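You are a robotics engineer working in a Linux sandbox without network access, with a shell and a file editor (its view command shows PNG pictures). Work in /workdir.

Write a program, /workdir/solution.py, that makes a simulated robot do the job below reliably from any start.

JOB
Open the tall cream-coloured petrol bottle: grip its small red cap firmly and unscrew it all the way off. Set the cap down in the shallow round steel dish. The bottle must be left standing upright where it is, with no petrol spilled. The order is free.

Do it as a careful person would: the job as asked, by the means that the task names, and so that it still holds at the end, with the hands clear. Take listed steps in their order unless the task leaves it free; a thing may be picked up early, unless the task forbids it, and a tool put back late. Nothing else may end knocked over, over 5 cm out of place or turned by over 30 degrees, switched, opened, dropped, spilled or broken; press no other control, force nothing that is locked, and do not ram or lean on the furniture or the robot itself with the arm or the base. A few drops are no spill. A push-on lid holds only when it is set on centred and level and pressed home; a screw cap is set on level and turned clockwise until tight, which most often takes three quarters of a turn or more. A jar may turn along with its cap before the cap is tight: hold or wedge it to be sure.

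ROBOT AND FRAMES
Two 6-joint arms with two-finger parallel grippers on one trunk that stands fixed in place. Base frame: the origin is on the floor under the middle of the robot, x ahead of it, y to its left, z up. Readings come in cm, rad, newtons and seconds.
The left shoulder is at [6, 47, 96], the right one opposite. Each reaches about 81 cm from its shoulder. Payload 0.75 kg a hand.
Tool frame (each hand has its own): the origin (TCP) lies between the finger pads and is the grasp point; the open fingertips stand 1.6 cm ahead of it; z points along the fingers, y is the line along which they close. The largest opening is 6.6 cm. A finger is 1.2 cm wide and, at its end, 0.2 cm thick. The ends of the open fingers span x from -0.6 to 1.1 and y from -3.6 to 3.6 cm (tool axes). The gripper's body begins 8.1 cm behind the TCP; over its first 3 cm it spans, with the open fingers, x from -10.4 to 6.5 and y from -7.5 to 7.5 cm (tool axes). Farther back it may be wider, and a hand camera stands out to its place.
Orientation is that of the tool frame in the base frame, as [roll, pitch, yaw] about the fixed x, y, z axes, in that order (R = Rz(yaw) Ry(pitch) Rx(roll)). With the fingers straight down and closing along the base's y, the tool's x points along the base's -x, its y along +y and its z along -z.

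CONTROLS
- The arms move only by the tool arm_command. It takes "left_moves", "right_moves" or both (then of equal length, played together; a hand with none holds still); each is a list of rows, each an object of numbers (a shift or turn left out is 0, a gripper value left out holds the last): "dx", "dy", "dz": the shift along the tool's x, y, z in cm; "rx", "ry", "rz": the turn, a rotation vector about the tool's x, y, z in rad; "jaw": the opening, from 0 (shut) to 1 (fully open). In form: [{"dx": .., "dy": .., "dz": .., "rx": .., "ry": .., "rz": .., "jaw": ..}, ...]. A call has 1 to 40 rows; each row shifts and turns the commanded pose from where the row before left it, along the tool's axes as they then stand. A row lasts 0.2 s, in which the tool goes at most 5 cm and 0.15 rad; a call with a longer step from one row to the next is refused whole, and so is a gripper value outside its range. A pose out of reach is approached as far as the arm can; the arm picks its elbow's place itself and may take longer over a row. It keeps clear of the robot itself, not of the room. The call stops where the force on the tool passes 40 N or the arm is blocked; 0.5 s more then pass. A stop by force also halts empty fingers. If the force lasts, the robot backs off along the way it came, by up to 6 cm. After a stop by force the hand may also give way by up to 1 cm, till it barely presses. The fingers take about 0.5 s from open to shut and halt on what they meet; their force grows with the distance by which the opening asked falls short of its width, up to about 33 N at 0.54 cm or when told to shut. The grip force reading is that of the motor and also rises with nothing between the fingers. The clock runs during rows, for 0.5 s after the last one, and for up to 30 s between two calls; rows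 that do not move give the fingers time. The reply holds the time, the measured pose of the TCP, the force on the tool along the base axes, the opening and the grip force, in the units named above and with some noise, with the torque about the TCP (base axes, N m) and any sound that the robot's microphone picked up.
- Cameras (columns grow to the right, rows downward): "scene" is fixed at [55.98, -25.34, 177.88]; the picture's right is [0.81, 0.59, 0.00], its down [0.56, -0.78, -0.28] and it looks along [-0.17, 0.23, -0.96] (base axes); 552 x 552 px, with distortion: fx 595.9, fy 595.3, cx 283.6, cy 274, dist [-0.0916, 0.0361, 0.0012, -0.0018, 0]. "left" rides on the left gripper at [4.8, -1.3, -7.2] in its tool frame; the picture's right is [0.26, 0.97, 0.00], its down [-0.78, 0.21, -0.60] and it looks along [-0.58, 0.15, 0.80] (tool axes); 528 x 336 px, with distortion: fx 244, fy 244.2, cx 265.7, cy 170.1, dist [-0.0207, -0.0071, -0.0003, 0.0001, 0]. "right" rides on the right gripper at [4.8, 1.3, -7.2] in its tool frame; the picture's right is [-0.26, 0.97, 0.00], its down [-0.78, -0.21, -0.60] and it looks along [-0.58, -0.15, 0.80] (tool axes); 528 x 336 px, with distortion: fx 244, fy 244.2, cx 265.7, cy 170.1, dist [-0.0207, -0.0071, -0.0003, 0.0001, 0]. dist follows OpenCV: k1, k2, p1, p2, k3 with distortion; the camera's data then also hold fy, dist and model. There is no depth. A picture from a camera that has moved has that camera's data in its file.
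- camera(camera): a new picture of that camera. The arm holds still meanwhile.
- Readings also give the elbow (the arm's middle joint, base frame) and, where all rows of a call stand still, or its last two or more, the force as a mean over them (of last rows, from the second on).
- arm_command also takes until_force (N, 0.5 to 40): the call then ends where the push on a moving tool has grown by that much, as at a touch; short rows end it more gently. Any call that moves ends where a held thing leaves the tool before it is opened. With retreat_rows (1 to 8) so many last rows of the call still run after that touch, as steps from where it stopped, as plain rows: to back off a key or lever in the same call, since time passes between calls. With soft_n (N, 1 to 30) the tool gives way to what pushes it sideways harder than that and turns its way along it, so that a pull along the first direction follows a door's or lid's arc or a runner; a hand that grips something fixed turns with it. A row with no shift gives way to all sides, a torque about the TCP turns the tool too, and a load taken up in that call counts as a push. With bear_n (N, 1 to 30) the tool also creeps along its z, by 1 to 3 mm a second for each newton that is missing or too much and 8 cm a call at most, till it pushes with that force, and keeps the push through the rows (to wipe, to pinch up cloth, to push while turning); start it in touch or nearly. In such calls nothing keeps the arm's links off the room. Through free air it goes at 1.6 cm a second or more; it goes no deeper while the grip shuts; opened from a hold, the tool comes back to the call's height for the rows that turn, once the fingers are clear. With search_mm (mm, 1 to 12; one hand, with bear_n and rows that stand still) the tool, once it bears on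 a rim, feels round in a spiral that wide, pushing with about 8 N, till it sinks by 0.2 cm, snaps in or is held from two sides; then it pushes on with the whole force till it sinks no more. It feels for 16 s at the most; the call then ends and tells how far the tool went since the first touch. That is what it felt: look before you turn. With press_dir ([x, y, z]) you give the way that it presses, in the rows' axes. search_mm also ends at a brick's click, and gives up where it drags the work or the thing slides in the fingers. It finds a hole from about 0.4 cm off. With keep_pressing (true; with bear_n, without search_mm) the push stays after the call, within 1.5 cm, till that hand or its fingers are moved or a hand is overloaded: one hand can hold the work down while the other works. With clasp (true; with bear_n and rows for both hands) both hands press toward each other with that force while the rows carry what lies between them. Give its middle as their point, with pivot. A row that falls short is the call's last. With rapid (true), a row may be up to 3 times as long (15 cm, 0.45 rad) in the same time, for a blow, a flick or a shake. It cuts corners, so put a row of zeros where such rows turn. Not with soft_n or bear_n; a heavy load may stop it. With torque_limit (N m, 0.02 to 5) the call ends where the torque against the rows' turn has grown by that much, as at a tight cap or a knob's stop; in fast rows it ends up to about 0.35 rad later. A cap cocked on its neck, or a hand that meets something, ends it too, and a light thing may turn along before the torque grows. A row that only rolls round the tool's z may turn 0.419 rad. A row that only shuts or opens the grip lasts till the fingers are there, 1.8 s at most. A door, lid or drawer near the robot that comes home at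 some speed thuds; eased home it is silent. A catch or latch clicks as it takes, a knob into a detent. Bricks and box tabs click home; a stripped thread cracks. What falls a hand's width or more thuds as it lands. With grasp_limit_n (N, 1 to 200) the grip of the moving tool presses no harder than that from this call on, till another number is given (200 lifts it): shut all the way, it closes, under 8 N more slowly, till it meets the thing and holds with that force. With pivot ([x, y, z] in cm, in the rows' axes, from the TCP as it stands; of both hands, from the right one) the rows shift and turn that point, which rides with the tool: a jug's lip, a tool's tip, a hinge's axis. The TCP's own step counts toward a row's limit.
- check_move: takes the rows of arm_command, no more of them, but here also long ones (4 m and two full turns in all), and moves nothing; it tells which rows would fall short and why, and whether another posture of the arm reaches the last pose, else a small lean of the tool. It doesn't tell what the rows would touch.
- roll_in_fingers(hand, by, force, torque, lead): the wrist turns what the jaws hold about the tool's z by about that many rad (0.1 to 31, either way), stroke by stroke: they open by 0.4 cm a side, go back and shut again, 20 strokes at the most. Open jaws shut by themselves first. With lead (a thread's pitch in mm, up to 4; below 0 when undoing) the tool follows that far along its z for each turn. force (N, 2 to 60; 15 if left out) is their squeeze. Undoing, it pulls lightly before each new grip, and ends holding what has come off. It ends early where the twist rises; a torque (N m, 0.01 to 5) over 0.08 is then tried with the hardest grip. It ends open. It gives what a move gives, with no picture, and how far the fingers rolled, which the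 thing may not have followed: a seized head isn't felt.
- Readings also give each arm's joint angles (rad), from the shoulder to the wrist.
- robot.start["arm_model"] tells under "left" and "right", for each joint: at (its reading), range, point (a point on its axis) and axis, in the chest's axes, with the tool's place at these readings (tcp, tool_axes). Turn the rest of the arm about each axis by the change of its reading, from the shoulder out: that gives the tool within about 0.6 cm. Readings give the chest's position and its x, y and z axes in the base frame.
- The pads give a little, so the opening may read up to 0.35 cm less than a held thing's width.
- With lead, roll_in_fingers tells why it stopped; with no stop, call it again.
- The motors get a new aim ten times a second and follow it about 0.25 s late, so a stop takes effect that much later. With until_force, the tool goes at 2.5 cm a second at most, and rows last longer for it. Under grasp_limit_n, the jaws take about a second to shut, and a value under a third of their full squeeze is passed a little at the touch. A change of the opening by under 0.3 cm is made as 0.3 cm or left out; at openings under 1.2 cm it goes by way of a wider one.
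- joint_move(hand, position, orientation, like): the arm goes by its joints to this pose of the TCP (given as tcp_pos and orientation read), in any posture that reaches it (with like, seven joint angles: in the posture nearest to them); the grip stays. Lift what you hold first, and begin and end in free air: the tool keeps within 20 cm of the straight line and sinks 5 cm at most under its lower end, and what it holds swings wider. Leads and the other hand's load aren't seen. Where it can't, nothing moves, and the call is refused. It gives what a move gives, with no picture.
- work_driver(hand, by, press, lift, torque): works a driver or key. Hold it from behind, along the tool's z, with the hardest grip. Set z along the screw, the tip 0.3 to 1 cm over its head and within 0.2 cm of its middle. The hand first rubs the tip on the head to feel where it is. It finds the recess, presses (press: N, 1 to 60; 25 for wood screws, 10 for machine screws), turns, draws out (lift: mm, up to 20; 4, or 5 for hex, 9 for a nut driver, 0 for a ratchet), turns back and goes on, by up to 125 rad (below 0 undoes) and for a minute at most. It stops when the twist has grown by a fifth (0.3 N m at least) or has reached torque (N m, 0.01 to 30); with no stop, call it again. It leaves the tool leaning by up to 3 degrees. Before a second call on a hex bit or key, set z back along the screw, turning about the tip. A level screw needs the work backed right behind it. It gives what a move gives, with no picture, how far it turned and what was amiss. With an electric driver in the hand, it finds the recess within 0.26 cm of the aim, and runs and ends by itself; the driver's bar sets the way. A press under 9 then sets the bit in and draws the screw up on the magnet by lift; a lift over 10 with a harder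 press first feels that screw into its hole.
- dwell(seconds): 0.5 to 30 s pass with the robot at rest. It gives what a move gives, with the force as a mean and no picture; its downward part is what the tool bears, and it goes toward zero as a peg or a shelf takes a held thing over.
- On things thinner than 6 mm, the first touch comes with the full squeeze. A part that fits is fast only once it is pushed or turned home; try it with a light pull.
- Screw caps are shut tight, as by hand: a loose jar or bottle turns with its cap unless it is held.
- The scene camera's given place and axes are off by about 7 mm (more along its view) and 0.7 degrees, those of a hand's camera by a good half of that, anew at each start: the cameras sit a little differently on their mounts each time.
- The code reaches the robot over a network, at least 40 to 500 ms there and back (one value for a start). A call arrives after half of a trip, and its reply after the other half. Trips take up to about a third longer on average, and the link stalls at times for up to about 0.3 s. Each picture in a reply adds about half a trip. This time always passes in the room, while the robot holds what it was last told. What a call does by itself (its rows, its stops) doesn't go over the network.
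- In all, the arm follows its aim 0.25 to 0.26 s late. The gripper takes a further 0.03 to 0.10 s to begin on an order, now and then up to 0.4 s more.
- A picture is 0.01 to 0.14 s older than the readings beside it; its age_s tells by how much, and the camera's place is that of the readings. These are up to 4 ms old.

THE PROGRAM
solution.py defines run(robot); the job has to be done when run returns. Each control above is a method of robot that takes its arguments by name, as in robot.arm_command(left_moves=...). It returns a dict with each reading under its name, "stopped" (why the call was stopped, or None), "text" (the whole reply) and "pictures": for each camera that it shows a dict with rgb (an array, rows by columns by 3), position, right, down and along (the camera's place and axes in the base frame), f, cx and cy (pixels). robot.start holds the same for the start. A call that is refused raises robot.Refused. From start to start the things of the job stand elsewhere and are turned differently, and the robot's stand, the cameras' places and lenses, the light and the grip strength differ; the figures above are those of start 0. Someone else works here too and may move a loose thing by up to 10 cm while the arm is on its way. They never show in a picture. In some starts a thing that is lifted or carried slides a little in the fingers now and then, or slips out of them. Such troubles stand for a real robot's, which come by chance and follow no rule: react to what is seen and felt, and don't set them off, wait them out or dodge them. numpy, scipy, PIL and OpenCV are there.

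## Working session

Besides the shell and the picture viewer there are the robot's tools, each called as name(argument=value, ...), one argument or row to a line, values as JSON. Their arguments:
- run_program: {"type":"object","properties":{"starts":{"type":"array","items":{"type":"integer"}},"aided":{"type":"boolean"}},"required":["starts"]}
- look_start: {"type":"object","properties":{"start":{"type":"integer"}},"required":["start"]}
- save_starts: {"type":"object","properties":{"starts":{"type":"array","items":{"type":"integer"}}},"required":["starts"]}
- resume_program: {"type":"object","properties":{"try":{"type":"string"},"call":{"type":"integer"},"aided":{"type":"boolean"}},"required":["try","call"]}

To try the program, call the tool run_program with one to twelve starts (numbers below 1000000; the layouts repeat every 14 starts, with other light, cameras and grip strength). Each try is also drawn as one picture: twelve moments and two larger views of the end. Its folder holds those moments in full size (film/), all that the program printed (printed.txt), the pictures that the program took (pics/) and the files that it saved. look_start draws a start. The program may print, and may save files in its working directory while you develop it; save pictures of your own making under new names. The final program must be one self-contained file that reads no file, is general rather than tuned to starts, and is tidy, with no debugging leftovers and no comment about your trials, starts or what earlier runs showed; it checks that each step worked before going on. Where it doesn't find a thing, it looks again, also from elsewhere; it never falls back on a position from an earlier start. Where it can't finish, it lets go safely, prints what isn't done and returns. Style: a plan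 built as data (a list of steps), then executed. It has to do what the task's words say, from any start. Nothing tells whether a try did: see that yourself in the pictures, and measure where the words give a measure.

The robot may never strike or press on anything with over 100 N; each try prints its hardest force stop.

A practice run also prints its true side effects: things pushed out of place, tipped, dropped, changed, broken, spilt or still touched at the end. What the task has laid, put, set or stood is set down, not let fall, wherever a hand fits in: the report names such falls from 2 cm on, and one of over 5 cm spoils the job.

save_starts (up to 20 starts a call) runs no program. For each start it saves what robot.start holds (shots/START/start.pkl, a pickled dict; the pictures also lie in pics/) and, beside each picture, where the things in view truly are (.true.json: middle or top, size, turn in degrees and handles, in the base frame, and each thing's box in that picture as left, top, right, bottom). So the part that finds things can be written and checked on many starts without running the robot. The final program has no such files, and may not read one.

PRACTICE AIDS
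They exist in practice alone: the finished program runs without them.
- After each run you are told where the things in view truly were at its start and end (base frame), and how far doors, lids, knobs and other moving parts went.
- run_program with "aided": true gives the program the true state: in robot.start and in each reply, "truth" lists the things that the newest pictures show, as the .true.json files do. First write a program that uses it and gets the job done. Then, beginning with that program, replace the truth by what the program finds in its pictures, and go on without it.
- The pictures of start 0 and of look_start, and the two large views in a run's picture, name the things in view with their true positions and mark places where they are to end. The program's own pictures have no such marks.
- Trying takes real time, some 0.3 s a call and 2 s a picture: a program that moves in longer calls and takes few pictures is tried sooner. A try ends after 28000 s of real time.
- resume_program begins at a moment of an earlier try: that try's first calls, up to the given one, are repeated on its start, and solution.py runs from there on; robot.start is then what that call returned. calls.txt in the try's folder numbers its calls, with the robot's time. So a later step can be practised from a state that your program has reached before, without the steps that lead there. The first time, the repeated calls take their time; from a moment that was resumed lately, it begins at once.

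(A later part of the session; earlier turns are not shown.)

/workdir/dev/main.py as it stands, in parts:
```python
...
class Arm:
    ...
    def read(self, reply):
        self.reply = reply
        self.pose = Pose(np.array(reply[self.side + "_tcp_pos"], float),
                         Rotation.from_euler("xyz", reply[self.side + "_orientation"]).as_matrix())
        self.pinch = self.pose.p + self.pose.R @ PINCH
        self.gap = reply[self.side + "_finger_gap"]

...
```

```bash
cd /workdir/dev && sed -n 700,1040p main.py
```

```text
            room.append(bottle_clearance(points, self.bottle))
        if self.dish is not None:
            room.append(dish_clearance(points, self.dish) + 1)
        return min(room)

    def travel(self, arm, goal):
        """Go by the joints, over a detour where the direct way passes close to the bottle or the dish."""
        def raised(pose):
            return shifted(pose, UP * max(0, CAP_Z + 9 - pose.p[2]))

        def drawn_in(pose):
            return shifted(pose, 8 * unit((arm.shoulder - pose.p) * [1, 1, 0]) + 4 * UP)

        start, ways = arm.aim, []
        enough = min(5, self.clearance(arm, start), self.clearance(arm, goal)) - 0.3
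        for vias in ([], [drawn_in(start)], [drawn_in(goal)], [raised(start)], [raised(goal)], [drawn_in(start), drawn_in(goal)],
                     [raised(drawn_in(start)), raised(drawn_in(goal))], [arm.rest], [drawn_in(start), arm.rest, drawn_in(goal)]):
            if all(arm.reaches(via, 15 * DEG) for via in vias):
                stops = [start] + vias + [goal]
                poses = [pose for a, b in zip(stops, stops[1:]) for pose in arm.sweep(a, b)]
                ways.append((min(enough, *(self.clearance(arm, pose) for pose in poses)), poses))
                if ways[-1][0] >= enough:
                    break
        arm.run(max(ways, key=lambda way: way[0])[1])

    def draw_back(self):
        """Let go of all but a lifted cap, and bring both hands to rest beside the work."""
        for arm in (self.right, self.left):
            if not arm.carrying and arm.gap < FULL_GAP - 0.1 and arm.pose.p[2] > BENCH_Z + 10:
                arm.set_gap(FULL_GAP)
            if arm.pose.p[2] < CAP_Z + 6:
                arm.move(shifted(arm.aim, 2.5 * UP), 0.5)
                arm.move(shifted(backed(arm.aim, 10), 3 * UP), 1.2)
            if norm(arm.pose.p - arm.rest.p) > 3:
                self.travel(arm, arm.rest)
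            if norm(arm.pose.p - arm.aim.p) > 1.5:
                arm.aim = arm.pose
            if arm.camera_offset is None:
                arm.calibrate()

    # Finding things

    def hand_views(self):
        """Pictures of the bench from both hands in turn, each taken when it is first asked for."""
        for number, (arm, (x, aside, pitch)) in enumerate(product((self.right, self.left), LOOKOUTS), 1):
            if number == len(self.views):
                self.travel(arm, Pose(np.array([x, aside * arm.shoulder[1], CAP_Z + 14]), hand_axes(0, pitch)))
                self.views.append(arm.look())
                if number % len(LOOKOUTS) == 0:
                    self.travel(arm, arm.rest)
            yield self.views[number]

    def search(self, find, sure, least):
        """Look in the scene picture and, if that leaves doubt, from the hands till two pictures agree. Returns a place or None."""
        found = [find(self.views[0])]
        if found[0].score > sure:
            return found[0].place
        for view in self.hand_views():
            new = find(view)
            if new.score > sure and any(old.score > least and apart(old.place, new.place) < 4 for old in found):
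                return new.place
            found.append(new)
        best = max(found, key=lambda entry: entry.score)
        return best.place if best.score > least else None

    def survey(self):
        scene = View(self.robot.camera(camera="scene")["pictures"]["scene"])
        self.views = [scene]
        dish = self.search(find_dish, 0.35, 0.22)
        if dish is None:
            raise Trouble("the dish is not found")
        self.dish = dish
        if self.turned and not self.carrier:
            openness = find_open_bottle(scene).score
            if openness > 0.32 or openness < 0.2 and find_capped_bottle(scene).score > 0.15:
                self.taken_off = openness > 0.32
        bottle = self.search(find_open_bottle, 0.25, 0.15) if self.taken_off else self.search(find_capped_bottle, 0.3, 0.1)
        self.bottle_stands = bottle is not None
        if self.bottle_stands:
            self.bottle = bottle
        elif not self.taken_off:
            raise Trouble("the bottle is not found")
        if self.taken_off and not self.carrier:
            self.lying_at = self.search(lambda view: find_loose_cap(view, self.bottle), 0.3, 0.12)
            if self.lying_at is None:
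                raise Trouble("the cap is not found")
        self.draw_back()

    def see_cap(self, arm, guess, within):
        for _ in range(2):
            fit = find_cap_near(arm.look(), guess, within, self.drop)
            if fit:
                self.drop = np.clip(fit.drop, COLLAR_DROP, 1.7) if self.turned else COLLAR_DROP
                return fit.centre
        raise Trouble(f"the {arm.side} camera does not see the cap on the bottle")

    # Holding the bottle

    def hold_pose(self, cap, back=0.0, above=0.0):
        return Pose(cap + (above - HOLD_BELOW_CAP) * UP - back * level(self.hold_heading),
                    hand_axes(self.hold_heading, HOLD_PITCH, camera_up=True))

    def face_bottle(self):
        """Bring the left hand before the bottle, as far round from the right hand as it reaches. Returns the cap's place."""
        arm = self.left
        for _ in range(3):
            for self.hold_heading in np.arange(-90, -35, 5) * DEG:
                if all(arm.reaches(self.hold_pose(self.bottle, *stop), 30 * DEG) for stop in (HOLD_APPROACH[0], (0, 0))):
                    break
            else:
                raise Trouble("the bottle is out of the left arm's reach")
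            self.travel(arm, self.hold_pose(self.bottle, *HOLD_APPROACH[0]))
            cap = self.see_cap(arm, self.bottle, 15)
            shift = (cap - self.bottle) * [1, 1, 0]
            if norm(shift) < 5:
                self.bottle = self.bottle + shift / 2
                return cap
            self.bottle = self.bottle + shift
        raise Trouble("the bottle is not where it is expected")

    def hold_bottle(self):
        arm = self.left
        cap = self.face_bottle()
        for back, above in HOLD_APPROACH[1:]:
            arm.settle(self.hold_pose(cap, back, above), 0.3 + back / 12)
            cap = self.see_cap(arm, cap, 2 + back / 4)
        arm.settle(self.hold_pose(cap), 0.25)
        arm.set_gap(0)
        self.check_hold()

    def check_hold(self):
        if not 3.2 < self.left.gap < 6.2:
            raise Trouble("the left hand does not have the bottle's shoulder")

    # Unscrewing

    def plan_stroke(self, cap):
        """The pitch and the run of headings that turn the cap farthest in one grip."""
        arm, options = self.right, []
        headings = arm.heading_to(cap) + np.arange(-34, 35, 2) * DEG
        for elbow in (27 * DEG, 20 * DEG, 14 * DEG):
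            for pitch in np.arange(35, -1, -5) * DEG:
                first = None
                for heading in headings:
                    pose = pinch_pose(cap, heading, pitch)
                    fits = (heading > self.hold_heading + 100 * DEG and arm.reaches(pose, elbow)
                            and arm.reaches(shifted(pose, 3.2 * UP), elbow - 9 * DEG))
                    first = (heading if first is None else first) if fits else None
                    if fits and heading - first > 15 * DEG:
                        options.append(Stroke(pitch, first, heading))
            if options:
                return max(options, key=lambda s: s.last - s.first + 0.4 * s.pitch + 0.01 * s.last)
        raise Trouble("the cap is out of the right arm's reach")

    def reach_for_cap(self):
        """Try the open hand at both ends of the stroke. Returns their grips, with the hand at the first."""
        arm = self.right
        self.travel(arm, arm.viewpoint(self.bottle, arm.heading_to(self.bottle) + 10 * DEG, 35 * DEG, [0, 0, 12]))
        cap = self.see_cap(arm, self.bottle, 8)
        pitch, first, last = self.plan_stroke(cap)
        self.travel(arm, backed(pinch_pose(cap, last, pitch), 5.5))
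        end = arm.new_grip(self.see_cap(arm, cap, 3), last, pitch)
        arm.close_in(end, self.see_cap)
        begin = Grip(first, pitch, end.seen, end.aim)
        arm.close_in(begin, self.see_cap)
        return begin, end

    def unscrew_cap(self):
        arm = self.right
        begin, end = self.reach_for_cap()
        to_end, give_up_at = end.aim - begin.seen, self.turned + 4 * np.pi
        while self.turned < give_up_at:
            arm.take_cap()
            self.left.read(arm.reply)
            self.check_hold()
            arm.run(between(arm.aim, pinch_pose(begin.seen + to_end, end.heading, end.pitch), 0.5, 3 * DEG, PINCH))
            self.turned += end.heading - begin.heading
            if self.turned > FIRST_PULL_AFTER and self.lift_cap():
                return
            arm.set_gap(FULL_GAP)
            arm.close_in(begin, self.see_cap)
        raise Trouble("the cap does not come off")

    def lift_cap(self):
        """Pull lightly. If the neck comes bare, lift the cap clear and swing it aside; otherwise ease off again."""
        arm = self.right
        seat, seat_z = arm.aim, arm.pinch[2]
        bare_when_seated = self.drop - (CAP_H + COLLAR_H) / 2
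        arm.follow(between(seat, shifted(seat, PULL * UP), 0.4))
        if arm.pinch[2] > seat_z + 0.3 and bare_neck(arm.look(), arm.pinch) > bare_when_seated + 0.5:
            self.taken_off = arm.carrying = True
            for _ in range(4):
                if arm.pinch[2] < seat_z + CLEAR_OF_NECK:
                    arm.move(shifted(arm.aim, (seat_z + CLEAR_OF_NECK + 0.4 - arm.pinch[2]) * UP), 0.5)
            if bare_neck(arm.look(), arm.pinch) > bare_when_seated + 1.5:
                aside = turn(-7 * DEG * UP)
                arm.move(Pose(arm.shoulder + aside @ (arm.aim.p - arm.shoulder), aside @ arm.aim.R), 1.0)
                return True
            self.taken_off = arm.carrying = False
        arm.move(seat, 0.6)
        return False

    # Picking up and setting down

    def plan_reach_down(self, arm, spots, along=None, dish_room=0.3):
        """The best way to reach down to one of these spots, preferring the first and a heading along this one, or None."""
        options = []
        for (rank, spot), aside, pitch in product(enumerate(spots), np.arange(-80, 81, 10) * DEG, np.arange(40, 86, 5) * DEG):
            heading = arm.heading_to(spot) + aside
            low = pinch_pose(spot, heading, pitch)
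            poses = (low, shifted(low, 7 * UP), backed(low, 10))
            if all(map(arm.reaches, poses)):
                bottle = min(bottle_clearance(arm.body(pose), self.bottle) for pose in poses)
                dish = dish_clearance(arm.body(low), self.dish)
                if bottle > 1 and dish > dish_room:
                    worth = min(bottle, 5) + 2 * min(dish, 1.2) - abs(aside) - 3 * abs(pitch - 63 * DEG) - 0.6 * (rank > 0)
                    askew = 0 if along is None else abs(np.sin(heading - along))
                    options.append((worth - 5 * askew, Reach(spot, heading, pitch)))
        return max(options, key=lambda option: option[0])[1] if options else None

    def plan_into_dish(self, arm):
        middle = self.dish + CAP_R * UP
        return self.plan_reach_down(arm, [middle] + [middle + 2 * level(angle) for angle in np.arange(6) * np.pi / 3])

    def plan_to_lying_cap(self, arm, spot, along=None):
        return self.plan_reach_down(arm, [spot], along, -0.4)

    def see_lying_cap(self, arm, guess, within):
        for _ in range(2):
            cap = find_lying_cap(arm.look(), guess, within)
            if cap:
                return cap
        raise Trouble(f"the {arm.side} camera does not see the lying cap")

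    def see_place_to_pinch(self, arm, guess, within):
        return self.see_lying_cap(arm, guess, within).centre + 0.65 * UP

    def pick_up_cap(self):
        self.set_down = self.lies_in_dish()
        arms = [arm for arm in (self.right, self.left) if self.plan_to_lying_cap(arm, self.lying_at)]
        if not arms:
            if self.set_down:
                return
            raise Trouble("the cap lies out of reach")
        arm = next((arm for arm in arms if self.plan_into_dish(arm)), arms[0])
        spot, heading, pitch = self.plan_to_lying_cap(arm, self.lying_at)
        arm.set_gap(RELEASE_GAP)
        self.travel(arm, arm.viewpoint(spot, heading, pitch, [1, 0, 11]))
        cap = self.see_lying_cap(arm, spot, 12)
        on_its_side = abs(cap.axis[2]) < 0.5
        reach = self.plan_to_lying_cap(arm, cap.centre + 0.65 * UP, bearing(cap.axis) if on_its_side else None)
        spot, heading, pitch = reach or Reach(cap.centre, heading, pitch)
        self.travel(arm, backed(pinch_pose(spot, heading, pitch), 6))
        grip = arm.new_grip(self.see_place_to_pinch(arm, spot, 4), heading, pitch)
        arm.close_in(grip, self.see_place_to_pinch)
        arm.take_cap()
        arm.carrying, self.lying_at, self.set_down = True, None, False
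        arm.move(shifted(arm.aim, 8 * UP), 1.0)

    def put_down(self, arm, reach):
        spot, heading, pitch = reach
        self.travel(arm, pinch_pose(spot + 6.5 * UP, heading, pitch))
        arm.lower_to_touch(pinch_pose(spot, heading, pitch).p[2])
        arm.carrying, self.lying_at = False, spot
        arm.set_gap(RELEASE_GAP)
        arm.move(shifted(arm.aim, 7 * UP), 1.0)

    def put_on_bench(self):
        """Set the cap down on a free spot, as near to both arms as may be."""
        spots = [np.array([x, y, BENCH_Z + CAP_R]) for x, y in product((34, 40), range(-40, 41, 4))]
        for spot in sorted(spots, key=lambda spot: spot[0] + abs(spot[1])):
            reach = min(apart(spot, self.bottle), apart(spot, self.dish)) > 14 and self.plan_reach_down(self.carrier, [spot])
            if reach:
                return self.put_down(self.carrier, reach)
        raise Trouble("there is no free spot for the cap")

    def place_cap(self):
        arm = self.carrier
        reach = self.plan_into_dish(arm)
        if reach is None:
            self.put_on_bench()
            raise Trouble(f"the {arm.side} arm does not reach the dish, so the cap waits on the bench")
        self.travel(arm, arm.viewpoint(self.dish, reach.heading, reach.pitch, [4, 0, 15]))
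        dish, score = find_dish(arm.look(), around(self.dish, 12), np.arange(-2, 2.5))
        if score > (0.17 if apart(dish, self.dish) < 6 else 0.25):
            self.dish = dish
        elif self.dish_missed_at is None or apart(self.dish_missed_at, self.dish) > 1:
            self.dish_missed_at = self.dish
            raise Trouble(f"the {arm.side} camera does not see the dish")
        self.put_down(arm, self.plan_into_dish(arm) or reach)
        self.set_down = True

    # The end

    def check_result(self):
        self.survey()
        if self.cap_is != IN_DISH:
            raise Trouble(f"the cap is {self.cap_is}")

    def give_up(self):
        for action in ([self.put_on_bench] if self.carrier else []) + [self.draw_back]:
            try:
                action()
            except (Trouble, self.robot.Refused) as trouble:
                print(f"While letting go: {trouble}.")

    def report(self):
        undone = [text for text, done in (("the cap is not unscrewed", self.taken_off),
                                          ("the cap is not in the dish", self.cap_is == IN_DISH),
                                          ("the bottle is not seen standing", self.bottle_stands)) if not done]
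        print("Not done: " + "; ".join(undone) + "." if undone else "Done: the bottle stands open and its cap lies in the dish.")


# A step runs if the cap is in one of the places listed with it. After trouble the plan starts over.
PLAN = [
    Step("clear the view", ANYWHERE, Job.draw_back),
    Step("find the bottle, the cap and the dish", ANYWHERE, Job.survey),
    Step("hold the bottle", [ON_BOTTLE], Job.hold_bottle),
    Step("unscrew the cap and lift it off", [ON_BOTTLE], Job.unscrew_cap),
    Step("pick the cap up", [LOOSE], Job.pick_up_cap),
    Step("set the cap down in the dish", [IN_HAND], Job.place_cap),
    Step("let go and draw the hands back", ANYWHERE, Job.draw_back),
    Step("check the result", ANYWHERE, Job.check_result),
]


def run(robot):
    job = Job(robot)
    for _ in range(ROUNDS):
        try:
            for step in PLAN:
                if job.cap_is in step.when:
                    step.action(job)
            break
        except (Trouble, robot.Refused) as trouble:
            print(f"Could not {step.name}: {trouble}.")
    else:
        job.give_up()
    job.report()
```

```bash
cd /workdir/dev && cat rec.py meddle.py sc.py lg.py ov.py; ls /workdir /workdir/* | head -80
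```

```text
# ---- development recorder
import pickle as _pk, traceback as _tb, time as _tm
_run = run
_T = []
def _t(*a): _T.append(' '.join(map(str, a)))
class _Rec:
    def __init__(s, robot):
        s._r = robot; s.start = robot.start; s.Refused = robot.Refused; s.log = [('start', {}, robot.start)]; s.n = 0; s.prev = {}; s.stops = 0
    def __getattr__(s, name):
        def call(**kw):
            kw = _meddle(s, name, kw)
            rep = getattr(s._r, name)(**kw); s.n += 1
            s.log.append((name, kw, {k: v for k, v in rep.items() if k != 'pictures' or name == 'camera'}))
            if name == 'arm_command':
                h = 'left' if 'left_moves' in kw else 'right'
                extra = [l for l in rep['text'].split('\n') if not l.startswith(('left_', 'right_', 'clock', 'chest', 'right joints', 'left joints', 'stopped', 'stops'))]
                _t(f"      #{s.n} t={rep['clock']} {h[0]} n={len(kw[h+'_moves'])} p={rep[h+'_tcp_pos']} F={norm(rep[h+'_force']):.0f} gap={rep[h+'_finger_gap']}", ('STOP ' + rep['stopped'][:150]) if rep['stopped'] else '', *extra)
            elif name == 'camera':
                t = {x['name'][:3]: (x['centre'], x.get('yaw'), x.get('tilt')) for x in rep.get('truth', []) if x['name'] in ('lid', 'petrol bottle', 'screw dish')}
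                ch = {k: v for k, v in t.items() if s.prev.get(k) != v}; s.prev.update(t)
                _t(f"      #{s.n} pic {kw['camera']}", ch or '')
            return rep
        return call
def _meddle(s, name, kw):
    return kw
def _fmt(x):
    if isinstance(x, tuple): return '(' + ', '.join(_fmt(i) for i in x) + ')'
    if isinstance(x, (float, np.floating)): return '%.2f' % x
    return str(x)
def _spy(owner, name, show=lambda a, out: _fmt(out)):
    f = owner[name] if isinstance(owner, dict) else getattr(owner, name)
    def g(*a, **k):
        out = f(*a, **k); _t('   ', name, show(a, out)); return out
    if isinstance(owner, dict): owner[name] = g
    else: setattr(owner, name, g)
for _n in ('find_cap_near', 'bare_neck', 'find_lying_cap', 'find_capped_bottle', 'find_open_bottle', 'find_dish', 'find_loose_cap', 'finger_offset'):
    _spy(globals(), _n)
_spy(Job, 'plan_stroke', lambda a, o: str(np.degrees(o)) + ' dist %.1f' % apart(a[1], a[0].right.shoulder))
_spy(Job, 'plan_reach_down', lambda a, o: a[1].side + ' ' + (str(o.spot) + str(np.degrees(o[1:])) if o else 'None'))
_spy(Job, 'lift_cap', lambda a, o: f'{o} turned {a[0].turned / DEG:.0f}')
_spy(Arm, 'close_in', lambda a, o: f'miss {a[0].pose.R.T @ (a[1].seen - a[0].pinch)} lag {a[1].aim - a[1].seen}')
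def _named(step):
    def act(job):
        _t('STEP', step.name, '| cap', job.cap_is)
        try: step.action(job)
        except Exception as e:
            _t('TROUBLE', repr(e)); raise
    return Step(step.name, step.when, act)
PLAN = [_named(s) for s in PLAN]
def run(robot):
    np.set_printoptions(precision=2, suppress=True, linewidth=200)
    r = _Rec(robot)
    try:
        _run(r)
    except Exception:
        print(_tb.format_exc())
    finally:
        _pk.dump(r.log, open('log.pkl', 'wb')); open('trace.txt', 'w').write('\n'.join(_T) + '\n')

# ---- development fault injection
import os as _os, re as _re, inspect as _in
_S = {'n': 0, 'done': False}
def _scenario(s):
    if 'sc' not in _S:
        t = {x['name']: x['centre'] for x in s.start['truth']}
        b = t['petrol bottle']
        lay = int(np.argmin([abs(b[0] - x) + abs(b[1] - y) for x, y in _LAY]))
        _S['sc'] = _SC.get(lay, ''); print('scenario', lay, _S['sc'])
    return _S['sc']
_LAY = [(53.7, .6), (44.2, -2.9), (36, 21.6), (41.4, 3.7), (37.2, 8), (46.3, 12.5), (45.1, 10.8), (49.1, 9.7), (51.2, -3), (32, 18.2), (50.9, 9.5), (44.9, 15.4), (46.8, 13.7), (46.3, 5.9)]
def _meddle(s, name, kw):
    sc = _scenario(s)
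    st = [f.function for f in _in.stack(0)]
    if name != 'arm_command' or _S['done'] or not sc or sc[0] != 'drop': return kw
    if all(f in st for f in sc[1]):
        _S['n'] += 1
        if _S['n'] == sc[2]:
            _S['done'] = True
            key = next(iter(kw)); rows = [dict(r) for r in kw[key]]
            k = min(int(sc[3] * len(rows)), len(rows) - 1)
            rows[k]['jaw'] = 0.75
            rows = rows[:k + 1] + [{}, {}, {}, {'jaw': 0.0}] + rows[k + 1:] + [{}, {}]
            _t('MEDDLE drop at row', k)
            return {key: rows[:40]}
    return kw
def _wrap_step(i, after):
    st = PLAN[i]
    def act(job):
        st.action(job); after(job)
    PLAN[i] = Step(st.name, st.when, act)
def _shift(job):
    sc = _S.get('sc')
    if sc and sc[0] in ('bottle', 'dish') and not _S['done']:
        _S['done'] = True
        setattr(job, sc[0], getattr(job, sc[0]) + [*sc[1], 0]); _t('MEDDLE', sc)
_wrap_step(1, _shift)
_pd = Job.put_down
def _put_down(job, arm, reach):
    sc = _S.get('sc')
    if sc and sc[0] == 'put' and not _S['done']:
        _S['done'] = True; _t('MEDDLE', sc)
        reach = Reach(reach.spot + [*sc[1], 0], reach.heading, reach.pitch)
    return _pd(job, arm, reach)
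Job.put_down = _put_down
_SC = {0: ('drop', ['lift_cap', 'move'], 3, 0.6),
       1: ('drop', ['place_cap', 'travel'], 1, 0.3),
       2: ('drop', ['place_cap', 'travel'], 1, 0.1),
       3: ('drop', ['put_down', 'travel'], 1, 0.0),
       4: ('drop', ['lift_cap', 'move'], 1, 0.0),
       5: ('bottle', (8, 5)),
       6: ('dish', (7, 7)),
       7: ('bottle', (-9, 3)),
       8: ('put', (-10, 0)),
       9: ('drop', ['place_cap', 'travel'], 1, 0.6),
       10: ('bottle', (0, -10)),
       11: ('put', (6, 3)),
       12: ('dish', (0, -10)),
       13: ('bottle', (0, 10))}
from main import *
import pickle,glob
np.set_printoptions(precision=2,suppress=True,linewidth=200)
def pose_of(r,s): return Pose(np.array(r[s+'_tcp_pos']),Rotation.from_euler('xyz',r[s+'_orientation']).as_matrix())
def load(run):
    log=pickle.load(open(glob.glob(f'/workdir/runs/{run}/log.pkl')[0],'rb'))
    last=log[0][2];out=[]
    for name,kw,r in log:
        if 'left_tcp_pos' in r: last=r
        out.append((name,kw,{**last,**r}))
    return out
def save(ims,cols=3,name='/workdir/m1.png'):
    ims=[np.asarray(i,np.float32) for i in ims]
    H=max(i.shape[0] for i in ims);W=max(i.shape[1] for i in ims)
    ims=[np.pad(i,((0,H-i.shape[0]),(0,W-i.shape[1]),(0,0))) for i in ims]
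    while len(ims)%cols: ims.append(ims[0]*0)
    cv2.imwrite(name,np.vstack([np.hstack(ims[i:i+cols]) for i in range(0,len(ims),cols)])[...,::-1].clip(0,255).astype(np.uint8))
from lg import *
import main as M
def arms_of(L):
    class R: start=L[0][2]
    A={s:M.Arm(R,s) for s in('left','right')}
    for s,a in A.items():
        r=next(r for n,kw,r in L if n=='camera' and kw['camera']==s)
        off,sc=M.finger_offset([a.first_view,(M.View(r['pictures'][s]),pose_of(r,s))]); a.camera_offset=off if sc>0.25 else np.zeros(3)
    return A
def view_of(L,A,i):
    n,kw,r=L[i];s=kw['camera'];v=M.View(r['pictures'][s]);p=pose_of(r,s)
    v.pos=v.pos-p.R@A[s].camera_offset;v.blank_fingers(p,r[s+'_finger_gap']);return v
def draw(v,fits,centre,half=60,z=4,img=None):
    u,w=v.pixel(np.array(centre,float)).astype(int)
    src=v.rgb if img is None else np.dstack([img]*3)
    pad=np.pad(src,((200,200),(200,200),(0,0)))
    im=cv2.resize(pad[w+200-half:w+200+half,u+200-half:u+200+half],None,fx=z,fy=z,interpolation=cv2.INTER_CUBIC).copy()
    for f,c in zip(fits,((0,255,0),(0,128,255),(255,255,0))):
        if f is None: continue
        for p in M.cap_edges(v,f.centre,f.drop,f.lean)[1]:
            cv2.circle(im,tuple(((p-[u-half,w-half]+0.5)*z-0.5).astype(int).tolist()),1,c,-1)
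    return im
/workdir/m1.png
/workdir/m2.png
/workdir/solution.py

/workdir:
dev
m1.png
m2.png
pics
runs
shots
solution.py
start0

/workdir/dev:
bench.pkl
bench.py
cam.py
e1.py
e2.py
lg.py
lib.py
main.py
main_v1.py
main_v2.py
meddle.py
mkbench.py
mont.py
offs.pkl
ov.py
rec.py
sc.py
t1.py
t10.py
t11.py
t12.py
t13.py
t14.py
t15.py
t16.py
t17.py
t18.py
t19.py
t2.py
t20.py
t21.py
t22.py
t3.py
t4.py
t5.py
t6.py
t7.py
t8.py
t9.py
vis.py
vis2.py

/workdir/pics:

/workdir/runs:
002_start0
003_start0
007_start0
008_start1
008_start10
008_start11
008_start12
008_start2
008_start3
008_start4
008_start5
008_start6
008_start7
008_start8
008_start9
009_start0
009_start2
009_start5
010_start1
010_start10
```

```bash
cd /workdir/dev && cp main.py main_v3.py && cp main.py ../solution.py && python -c "import ast;ast.parse(open('/workdir/solution.py').read())"
```

```text
(no output)
```

run_program(
  starts=[100,101,102,103,104,105,106,107,108,109,110,111],
)

```text
start 100: the program ran to its end; ended at 231 s after 108 calls; force stops 0; side effects: none; picture: runs/015_start100/film.png
truly, at the start (base frame, cm): petrol bottle middle [36.0, 21.6, 90.4], turned 153.0 degrees; lid middle [36.0, 21.6, 102.3], turned 153.0 degrees; screw dish middle [51.2, -1.5, 80.1], turned 12.0 degrees
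truly, at the end (base frame, cm): petrol bottle middle [36.0, 21.5, 90.4], turned 154.0 degrees; lid middle [51.2, -1.9, 80.2], turned 43.0 degrees; screw dish middle [51.2, -1.6, 80.1], turned 12.0 degrees
Done: the bottle stands open and its cap lies in the dish.

start 101: the program ran to its end; ended at 203 s after 83 calls; force stops 0; side effects: none; picture: runs/015_start101/film.png
truly, at the start (base frame, cm): petrol bottle middle [41.4, 3.7, 90.4], turned -102.0 degrees; lid middle [41.4, 3.7, 102.3], turned -102.0 degrees; screw dish middle [39.2, -13.0, 80.1], turned 0.0 degrees
truly, at the end (base frame, cm): petrol bottle middle [41.5, 3.6, 90.4], turned -101.0 degrees; lid middle [41.2, -13.3, 80.2], turned -151.0 degrees; screw dish middle [39.5, -13.2, 80.1], turned -1.0 degrees
Done: the bottle stands open and its cap lies in the dish.

start 102: the program ran to its end; ended at 175 s after 78 calls; force stops 0; side effects: none; picture: runs/015_start102/film.png
truly, at the start (base frame, cm): petrol bottle middle [37.2, 8.0, 90.4], turned -85.0 degrees; lid middle [37.2, 8.0, 102.3], turned -85.0 degrees; screw dish middle [40.7, -13.2, 80.1], turned -158.0 degrees
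truly, at the end (base frame, cm): petrol bottle middle [37.1, 8.1, 90.4], turned -84.0 degrees; lid middle [41.1, -12.6, 80.2], turned 143.0 degrees; screw dish middle [40.3, -12.9, 80.1], turned -158.0 degrees
Done: the bottle stands open and its cap lies in the dish.

start 103: the program ran to its end; ended at 207 s after 82 calls; force stops 0; side effects: none; picture: runs/015_start103/film.png
truly, at the start (base frame, cm): petrol bottle middle [46.3, 12.5, 90.4], turned -28.0 degrees; lid middle [46.3, 12.5, 102.3], turned -28.0 degrees; screw dish middle [42.9, -13.4, 80.1], turned 122.0 degrees
truly, at the end (base frame, cm): petrol bottle middle [46.5, 12.3, 90.4], turned -25.0 degrees; lid middle [44.7, -14.5, 80.2], turned -125.0 degrees; screw dish middle [43.1, -13.8, 80.1], turned 122.0 degrees
Done: the bottle stands open and its cap lies in the dish.

start 104: the program ran to its end; ended at 175 s after 76 calls; force stops 0; side effects: none; picture: runs/015_start104/film.png
truly, at the start (base frame, cm): petrol bottle middle [45.1, 10.8, 90.4], turned -123.0 degrees; lid middle [45.1, 10.8, 102.3], turned -123.0 degrees; screw dish middle [40.5, -31.0, 80.1], turned -72.0 degrees
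truly, at the end (base frame, cm): petrol bottle middle [45.1, 10.8, 90.4], turned -124.0 degrees; lid middle [42.0, -31.4, 80.2], turned 83.0 degrees; screw dish middle [40.6, -31.3, 80.1], turned -75.0 degrees
Done: the bottle stands open and its cap lies in the dish.

start 105: the program ran to its end; ended at 179 s after 80 calls; force stops 0; side effects: none; picture: runs/015_start105/film.png
truly, at the start (base frame, cm): petrol bottle middle [49.1, 9.7, 90.4], turned 137.0 degrees; lid middle [49.1, 9.7, 102.3], turned 137.0 degrees; screw dish middle [50.8, -24.5, 80.1], turned 105.0 degrees
truly, at the end (base frame, cm): petrol bottle middle [49.2, 9.5, 90.4], turned 137.0 degrees; lid middle [48.7, -23.2, 80.2], turned -18.0 degrees; screw dish middle [50.6, -24.2, 80.1], turned 106.0 degrees
truly, parts that move: toolbox hasp turns from 186 (shut) to 0 (open) degrees: -0 at the start, -0 to -0 on the way, -0 at the end
Done: the bottle stands open and its cap lies in the dish.

start 106: the program ran to its end; ended at 179 s after 80 calls; force stops 0; side effects: none; picture: runs/015_start106/film.png
truly, at the start (base frame, cm): petrol bottle middle [51.2, -3.0, 90.4], turned -57.0 degrees; lid middle [51.2, -3.0, 102.3], turned -58.0 degrees; screw dish middle [49.7, -30.5, 80.1], turned 110.0 degrees
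truly, at the end (base frame, cm): petrol bottle middle [51.3, -3.1, 90.4], turned -57.0 degrees; lid middle [51.2, -29.6, 80.2], turned 161.0 degrees; screw dish middle [49.6, -30.3, 80.1], turned 112.0 degrees
Done: the bottle stands open and its cap lies in the dish.

start 107: the program ran to its end; ended at 187 s after 84 calls; force stops 1, the hardest at 40 N; side effects: none; picture: runs/015_start107/film.png
truly, at the start (base frame, cm): petrol bottle middle [32.0, 18.2, 90.4], turned 102.0 degrees; lid middle [32.0, 18.2, 102.3], turned 102.0 degrees; screw dish middle [42.3, -14.8, 80.1], turned 121.0 degrees
truly, at the end (base frame, cm): petrol bottle middle [32.0, 18.1, 90.4], turned 101.0 degrees; lid middle [42.1, -16.4, 80.2], turned 33.0 degrees; screw dish middle [42.6, -15.3, 80.1], turned 120.0 degrees
Done: the bottle stands open and its cap lies in the dish.

start 108: the program ran to its end; ended at 177 s after 84 calls; force stops 0; side effects: none; picture: runs/015_start108/film.png
truly, at the start (base frame, cm): petrol bottle middle [50.9, 9.5, 90.4], turned -54.0 degrees; lid middle [50.9, 9.5, 102.3], turned -54.0 degrees; screw dish middle [55.6, -16.1, 80.1], turned 36.0 degrees
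truly, at the end (base frame, cm): petrol bottle middle [51.0, 9.3, 90.4], turned -53.0 degrees; lid middle [56.3, -16.8, 80.2], turned -159.0 degrees; screw dish middle [55.7, -16.4, 80.1], turned 35.0 degrees
Done: the bottle stands open and its cap lies in the dish.

start 109: the program ran to its end; ended at 241 s after 101 calls; force stops 0; side effects: none; picture: runs/015_start109/film.png
truly, at the start (base frame, cm): petrol bottle middle [44.9, 15.4, 90.4], turned -80.0 degrees; lid middle [44.9, 15.4, 102.3], turned -80.0 degrees; screw dish middle [36.1, -11.5, 80.1], turned 7.0 degrees
truly, at the end (base frame, cm): petrol bottle middle [45.1, 15.4, 90.4], turned -80.0 degrees; lid middle [36.1, -11.9, 80.2], turned 180.0 degrees; screw dish middle [35.9, -11.5, 80.1], turned 7.0 degrees
Done: the bottle stands open and its cap lies in the dish.

start 110: the program ran to its end; ended at 195 s after 94 calls; force stops 1, the hardest at 40 N; side effects: none; picture: runs/015_start110/film.png
truly, at the start (base frame, cm): petrol bottle middle [46.8, 13.7, 90.4], turned 37.0 degrees; lid middle [46.8, 13.7, 102.3], turned 37.0 degrees; screw dish middle [42.7, -7.6, 80.1], turned -131.0 degrees
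truly, at the end (base frame, cm): petrol bottle middle [46.8, 13.8, 90.4], turned 41.0 degrees; lid middle [42.8, -7.6, 80.2], turned -42.0 degrees; screw dish middle [42.7, -7.6, 80.1], turned -132.0 degrees
Done: the bottle stands open and its cap lies in the dish.

start 111: the program ran to its end; ended at 204 s after 92 calls; force stops 0; side effects: none; picture: runs/015_start111/film.png
truly, at the start (base frame, cm): petrol bottle middle [46.3, 5.9, 90.4], turned -92.0 degrees; lid middle [46.3, 5.9, 102.3], turned -92.0 degrees; screw dish middle [43.8, -16.9, 80.1], turned 125.0 degrees
truly, at the end (base frame, cm): petrol bottle middle [46.5, 5.9, 90.4], turned -88.0 degrees; lid middle [43.9, -17.7, 80.2], turned 173.0 degrees; screw dish middle [43.8, -17.0, 80.1], turned 125.0 degrees
Done: the bottle stands open and its cap lies in the dish.
```

View /workdir/runs/015_start107/film.png

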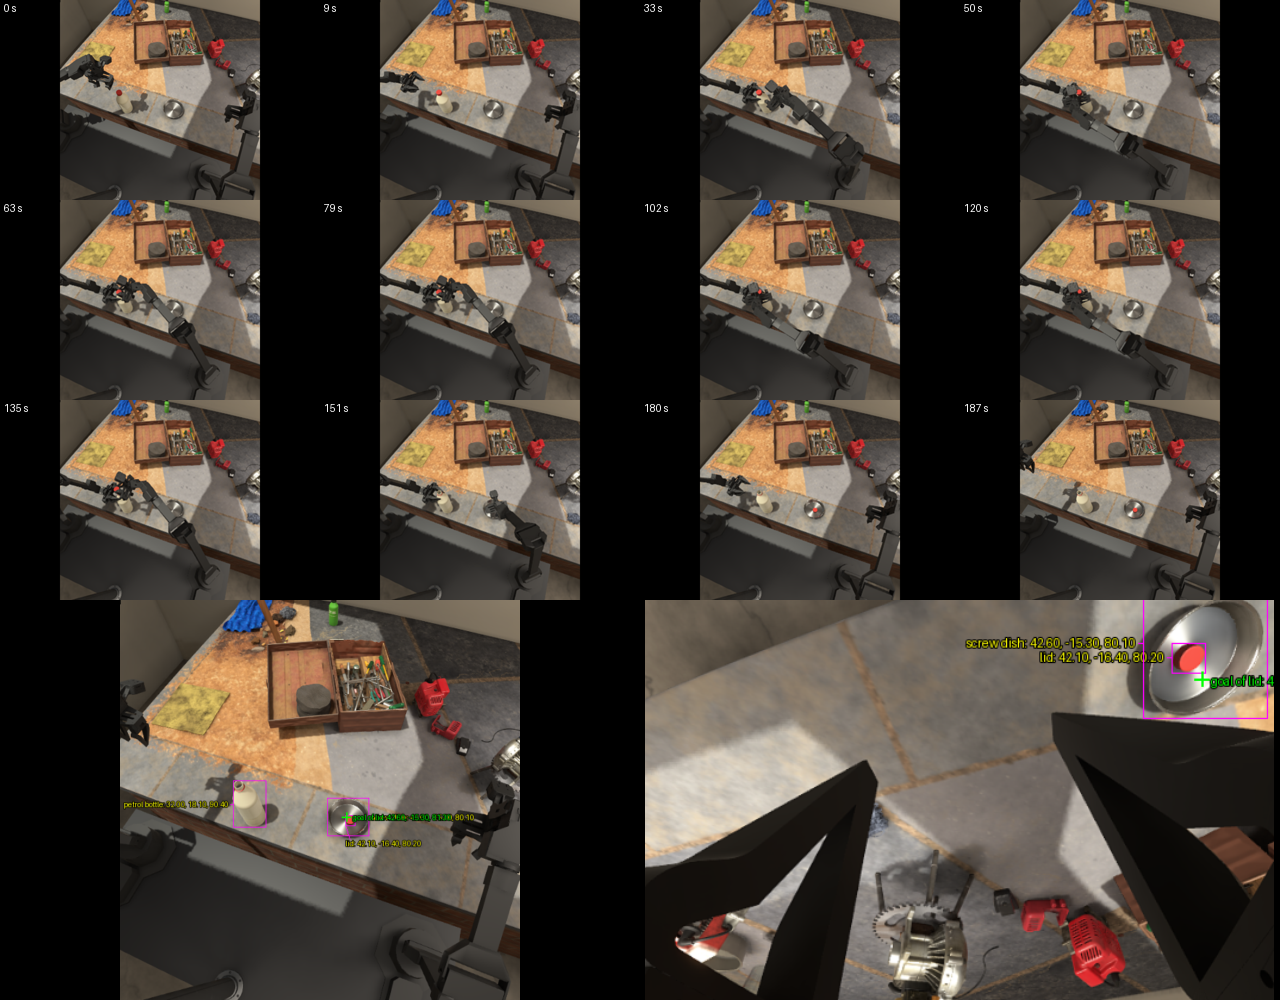

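```bash
cd /workdir/runs && cat 015_start107/calls.txt | cut -c1-170 | head -100; ls 014_start*
```

```text
1 0.1 s camera
2 3.6 s arm_command
3 3.8 s camera
4 4.3 s camera
5 9.4 s arm_command
6 9.6 s camera
7 12.7 s arm_command
8 12.9 s camera
9 15.9 s arm_command
10 16.1 s camera
11 18.8 s arm_command
12 19.0 s camera
13 22.0 s arm_command
14 22.2 s camera
15 25.2 s arm_command
16 26.6 s arm_command
17 33.4 s arm_command
18 33.5 s camera
19 37.9 s arm_command
20 38.1 s camera
21 42.6 s arm_command
22 42.8 s camera
23 50.1 s arm_command
24 50.3 s camera
25 54.9 s arm_command
26 55.1 s camera
27 57.9 s arm_command
28 63.4 s arm_command
29 64.9 s arm_command
30 70.1 s arm_command
31 70.3 s camera
32 73.1 s arm_command
33 78.7 s arm_command
34 81.0 s arm_command
35 86.3 s arm_command
36 86.5 s camera
37 89.7 s arm_command
38 95.2 s arm_command
39 96.7 s arm_command
40 102.0 s arm_command
41 102.1 s camera
42 104.7 s arm_command
43 110.2 s arm_command
44 112.3 s arm_command
45 113.5 s arm_command
46 115.0 s arm_command
47 120.4 s arm_command
48 120.6 s camera
49 124.7 s arm_command
50 124.8 s camera
51 127.5 s arm_command
52 133.0 s arm_command
53 134.7 s arm_command
54 134.9 s camera
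55 136.3 s arm_command
56 136.4 s camera
57 139.2 s arm_command
58 143.3 s arm_command
59 143.5 s camera
60 145.8 s arm_command
61 148.1 s arm_command
62 149.2 s arm_command
63 150.2 s arm_command
64 151.3 s arm_command
65 152.4 s arm_command
66 153.5 s arm_command
67 154.6 s arm_command
68 155.7 s arm_command
69 156.7 s arm_command
70 157.8 s arm_command
71 158.9 s arm_command
72 160.0 s arm_command
73 161.0 s arm_command
74 162.5 s arm_command
75 165.0 s arm_command
76 167.1 s arm_command
77 170.2 s arm_command
78 173.7 s arm_command
79 175.1 s arm_command
80 177.2 s arm_command
81 179.9 s arm_command
82 185.0 s arm_command
83 185.2 s camera
84 187.4 s arm_command
014_start42:
calls.txt
film
film.png
log.pkl
pics
printed.txt
solution.py
trace.txt

014_start43:
calls.txt
film
film.png
log.pkl
pics
printed.txt
solution.py
trace.txt

014_start45:
calls.txt
film
film.png
log.pkl
pics
printed.txt
solution.py
trace.txt

014_start46:
calls.txt
film
film.png
log.pkl
pics
printed.txt
solution.py
trace.txt

014_start47:
calls.txt
film
film.png
log.pkl
pics
printed.txt
solution.py
trace.txt

014_start48:
calls.txt
film
film.png
log.pkl
pics
printed.txt
solution.py
trace.txt

014_start49:
calls.txt
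film
film.png
log.pkl
pics
printed.txt
solution.py
trace.txt

014_start50:
calls.txt
film
film.png
log.pkl
pics
printed.txt
solution.py
trace.txt

014_start51:
calls.txt
film
film.png
log.pkl
pics
printed.txt
solution.py
trace.txt

014_start52:
calls.txt
film
film.png
log.pkl
pics
printed.txt
solution.py
trace.txt

014_start54:
calls.txt
film
film.png
log.pkl
pics
printed.txt
solution.py
trace.txt

014_start55:
calls.txt
film
film.png
log.pkl
pics
printed.txt
solution.py
trace.txt
```

```bash
cd /workdir/dev && cat t21.py t22.py; ls ../shots | head -3; ls ../shots/0 ../shots/0/pics; grep -n -A14 "STEP pick" ../runs/014_start43/trace.txt | cut -c1-220 | head -70
```

```text
from lg import *
L=load('010_start14')
class R: start=L[0][2]
j=Job(R);a=j.right
for off,p0 in ((0,35),(15,35),(20,30)):
  print(off,p0)
  for y in range(32,-16,-4):
    row=''
    for x in range(22,68,4):
        b=np.array([x,y,CAP_Z]);j.bottle=b
        try:
            P=a.viewpoint(b,a.heading_to(b)+off*DEG,p0*DEG,[0,0,12]);s='%2d'%round(np.degrees(np.arcsin(-P.R[2,2])))
        except Trouble: s='--'
        for j.hold_heading in np.arange(-90,-35,5)*DEG:
            if all(j.left.reaches(j.hold_pose(b,*stop),30*DEG) for stop in (HOLD_APPROACH[0],(0,0))): break
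        else: j.hold_heading=None
        if j.hold_heading is None: s+='/ noL    '
        else:
            try: k=j.plan_stroke(b);s+='/%3d %2d %2d'%(round(j.hold_heading/DEG),round(k.pitch/DEG),round((k.last-k.first)/DEG))
            except Trouble: s+='/%3d  noR '%round(j.hold_heading/DEG)
        row+=s+' '
    print('%3d'%y,row)
from lg import *
import os
for d in sorted(glob.glob('/workdir/runs/009*')+glob.glob('/workdir/runs/01[0-2]*')):
    L=load(os.path.basename(d));out=[]
    for i,(n,kw,r) in enumerate(L):
        if n=='camera' and kw['camera']=='right' and r['right_finger_gap']<4:
            v=View(r['pictures']['right']);m=(v.red>0.15)
            m=cv2.morphologyEx(m.astype(np.uint8),cv2.MORPH_OPEN,np.ones((9,9),np.uint8))
            k,lab,st,c=cv2.connectedComponentsWithStats(m)
            if k>1:
                j=1+st[1:,4].argmax();out.append('(%d,%d,%d g%.2f)'%(*c[j],st[j,4],r['right_finger_gap']))
    print(os.path.basename(d),*out)
0
1
10
../shots/0:
pics
start.pkl

../shots/0/pics:
000_left.json
000_left.png
000_left.true.json
000_right.json
000_right.png
000_right.true.json
000_scene.json
000_scene.png
000_scene.true.json
101:STEP pick the cap up | cap loose
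102-    plan_reach_down right [ 36.75 -18.    79.8 ][-36.67  65.  ]
103-    plan_reach_down left [ 36.75 -18.    79.8 ][-44.69  40.  ]
104-    plan_reach_down right [ 41.75 -25.25  81.1 ][31.32 65.  ]
105-    plan_reach_down right [ 36.75 -18.    79.8 ][-36.67  65.  ]
106-      #61 t=152.7 r n=3 p=[29.99, -46.85, 115.23] F=6 gap=5.38 
107-      #62 t=158.4 r n=25 p=[33.91, -15.7, 90.71] F=4 gap=5.38 
108-      #63 pic right 
109-    find_lying_cap ([ 34.07 -17.88  79.27], [-0.64  0.77  0.  ], 0.12)
110-    plan_reach_down right [ 34.07 -17.88  79.92][126.06  75.  ]
111-      #64 t=167.6 r n=40 p=[29.54, -23.68, 89.2] F=16 gap=5.38 
112-      #65 t=170.5 r n=11 p=[34.86, -18.84, 86.24] F=14 gap=5.38 
113-      #66 pic right 
114-    find_lying_cap None
115-      #67 pic right 
--
129:STEP pick the cap up | cap loose
130-    plan_reach_down right [ 36.75 -18.    79.8 ][-36.67  65.  ]
131-    plan_reach_down left [ 36.75 -18.    79.8 ][-44.69  40.  ]
132-    plan_reach_down right [ 41.75 -25.25  81.1 ][31.32 65.  ]
133-    plan_reach_down right [ 36.75 -18.    79.8 ][-36.67  65.  ]
134-      #73 t=185.9 r n=3 p=[30.24, -46.88, 115.74] F=6 gap=5.38 
135-      #74 t=191.7 r n=25 p=[34.1, -15.52, 90.69] F=6 gap=5.38 
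136-      #75 pic right 
137-    find_lying_cap ([ 34.06 -17.84  79.34], [-0.64  0.77  0.  ], 0.12)
138-    plan_reach_down right [ 34.06 -17.84  79.99][126.11  75.  ]
139-      #76 t=200.9 r n=40 p=[29.54, -23.65, 89.24] F=16 gap=5.38 
140-      #77 t=203.8 r n=11 p=[34.73, -18.95, 86.34] F=13 gap=5.38 
141-      #78 pic right 
142-    find_lying_cap None
143-      #79 pic right 
--
157:STEP pick the cap up | cap loose
158-    plan_reach_down right [ 36.75 -18.    79.8 ][-36.67  65.  ]
159-    plan_reach_down left [ 36.75 -18.    79.8 ][-44.69  40.  ]
160-    plan_reach_down right [ 41.75 -25.25  81.1 ][31.32 65.  ]
161-    plan_reach_down right [ 36.75 -18.    79.8 ][-36.67  65.  ]
162-      #85 t=219.5 r n=3 p=[30.37, -46.85, 115.78] F=15 gap=5.38 
163-      #86 t=225.2 r n=25 p=[33.88, -15.45, 90.88] F=8 gap=5.38 
164-      #87 pic right 
165-    find_lying_cap ([ 34.01 -17.8   79.39], [-0.64  0.77  0.  ], 0.14)
166-    plan_reach_down right [ 34.01 -17.8   80.04][126.21  75.  ]
167-      #88 t=234.5 r n=40 p=[29.41, -23.46, 89.25] F=17 gap=5.38 
168-      #89 t=237.4 r n=11 p=[34.51, -19.12, 86.39] F=15 gap=5.38 
169-      #90 pic right 
170-    find_lying_cap None
171-      #91 pic right 
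--
185:STEP pick the cap up | cap loose
186-    plan_reach_down right [ 36.75 -18.    79.8 ][-36.67  65.  ]
187-    plan_reach_down left [ 36.75 -18.    79.8 ][-44.69  40.  ]
188-    plan_reach_down right [ 41.75 -25.25  81.1 ][31.32 65.  ]
189-    plan_reach_down right [ 36.75 -18.    79.8 ][-36.67  65.  ]
190-      #97 t=252.5 r n=3 p=[30.12, -46.91, 115.88] F=13 gap=5.38 
191-      #98 t=258.3 r n=25 p=[33.94, -15.43, 90.86] F=6 gap=5.38 
192-      #99 pic right 
193-    find_lying_cap ([ 34.   -17.8   79.39], [-0.64  0.77  0.  ], 0.13)
194-    plan_reach_down right [ 34.   -17.8   80.04][126.21  75.  ]
195-      #100 t=267.5 r n=40 p=[29.52, -23.62, 89.33] F=16 gap=5.38 
196-      #101 t=270.5 r n=11 p=[34.68, -18.88, 86.23] F=15 gap=5.38 
197-      #102 pic right 
198-    find_lying_cap None
199-      #103 pic right 
--
213:STEP pick the cap up | cap loose
214-    plan_reach_down right [ 36.75 -18.    79.8 ][-36.67  65.  ]
215-    plan_reach_down left [ 36.75 -18.    79.8 ][-44.69  40.  ]
216-    plan_reach_down right [ 41.75 -25.25  81.1 ][31.32 65.  ]
217-    plan_reach_down right [ 36.75 -18.    79.8 ][-36.67  65.  ]
218-      #109 t=286.1 r n=3 p=[30.17, -46.82, 115.78] F=13 gap=5.38 
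```

```bash
cd /workdir/dev && grep -n -B3 -A25 "MEDDLE" ../runs/014_start42/trace.txt | cut -c1-220 | head -60; grep -n -B3 -A25 "MEDDLE" ../runs/014_start51/trace.txt | cut -c1-220 | head -60
```

```text
89-      #57 t=141.5 r n=3 p=[53.39, 1.36, 105.37] F=29 gap=3.08 
90-      #58 pic right {'lid': ([53.7, 0.7, 105.7], 87.0, 1)}
91-    bare_neck 2.88
92:MEDDLE drop at row 6
93-      #59 t=146.2 r n=16 p=[58.96, -4.76, 105.42] F=27 gap=0.0  heard: thud
94-TROUBLE Trouble('the cap slipped out of the fingers')
95-STEP clear the view | cap loose
96-      #60 t=148.8 r n=3 p=[58.93, -4.72, 105.52] F=17 gap=6.61 
97-      #61 t=150.9 r n=7 p=[59.09, -4.71, 107.9] F=30 gap=6.61 
98-      #62 t=153.9 r n=11 p=[57.24, -12.4, 114.65] F=30 gap=6.61 
99-      #63 t=159.4 r n=23 p=[30.39, -46.8, 115.65] F=12 gap=6.61 
100-      #64 t=161.7 l n=3 p=[54.25, 1.17, 98.79] F=4 gap=6.57 
101-      #65 t=163.9 l n=7 p=[54.26, 1.03, 98.51] F=8 gap=6.57 
102-      #66 t=166.6 l n=10 p=[54.46, 10.73, 100.71] F=22 gap=6.57 
103-      #67 t=172.5 l n=25 p=[30.34, 47.14, 115.75] F=14 gap=6.57 
104-STEP find the bottle, the cap and the dish | cap loose
105-      #68 pic scene 
106-    find_dish ([ 53.   -15.75  79.4 ], 0.75)
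107-    find_open_bottle ([ 54.5    1.25 102.3 ], 0.68)
108-    find_open_bottle ([ 54.5    1.25 102.3 ], 0.68)
109-    find_loose_cap ([58.75 -4.25 79.8 ], 0.91)
110-STEP pick the cap up | cap loose
111-    plan_reach_down right None
112-    plan_reach_down left None
113-TROUBLE Trouble('the cap lies out of reach')
114-STEP clear the view | cap loose
115-STEP find the bottle, the cap and the dish | cap loose
116-      #69 pic scene 
117-    find_dish ([ 53.   -15.75  79.4 ], 0.76)
91-    lift_cap True turned 340
92-STEP set the cap down in the dish | cap in the hand
93-    plan_reach_down right [ 43.25 -14.75  81.1 ][40.89 65.  ]
94:MEDDLE drop at row 9
95-      #58 t=137.8 r n=22 p=[40.91, -16.3, 94.1] F=17 gap=0.0  heard: thud
96-TROUBLE Trouble('the cap slipped out of the fingers')
97-STEP clear the view | cap loose
98-      #59 t=140.3 r n=3 p=[40.93, -16.28, 94.12] F=2 gap=6.57 
99-      #60 t=142.3 r n=7 p=[40.84, -16.64, 96.1] F=10 gap=6.57 
100-      #61 t=145.4 r n=12 p=[37.93, -19.38, 108.35] F=10 gap=6.57 
101-      #62 t=148.2 r n=11 p=[29.99, -47.55, 115.17] F=6 gap=6.57 
102-      #63 t=149.7 l n=3 p=[32.17, 18.11, 98.32] F=4 gap=6.59 
103-      #64 t=151.8 l n=7 p=[32.21, 18.12, 100.13] F=12 gap=6.59 
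104-      #65 t=154.4 l n=10 p=[32.29, 27.91, 101.74] F=16 gap=6.59 
105-      #66 t=159.7 l n=22 p=[30.11, 47.41, 115.41] F=11 gap=6.59 
106-STEP find the bottle, the cap and the dish | cap loose
107-      #67 pic scene {'pet': ([32.1, 18.2, 90.4], 101.0, 0), 'lid': ([39.5, 14.0, 78.8], -91.0, 180)}
108-    find_dish ([ 43.25 -14.75  79.4 ], 0.68)
109-    find_open_bottle ([ 33.5   18.75 102.3 ], 0.49)
110-    find_open_bottle ([ 33.5   18.75 102.3 ], 0.49)
111-    find_loose_cap ([40.75 14.   79.8 ], 0.84)
112-STEP pick the cap up | cap loose
113-    plan_reach_down right None
114-    plan_reach_down left None
115-TROUBLE Trouble('the cap lies out of reach')
116-STEP clear the view | cap loose
117-STEP find the bottle, the cap and the dish | cap loose
118-      #68 pic scene 
119-    find_dish ([ 43.25 -14.75  79.4 ], 0.68)
```

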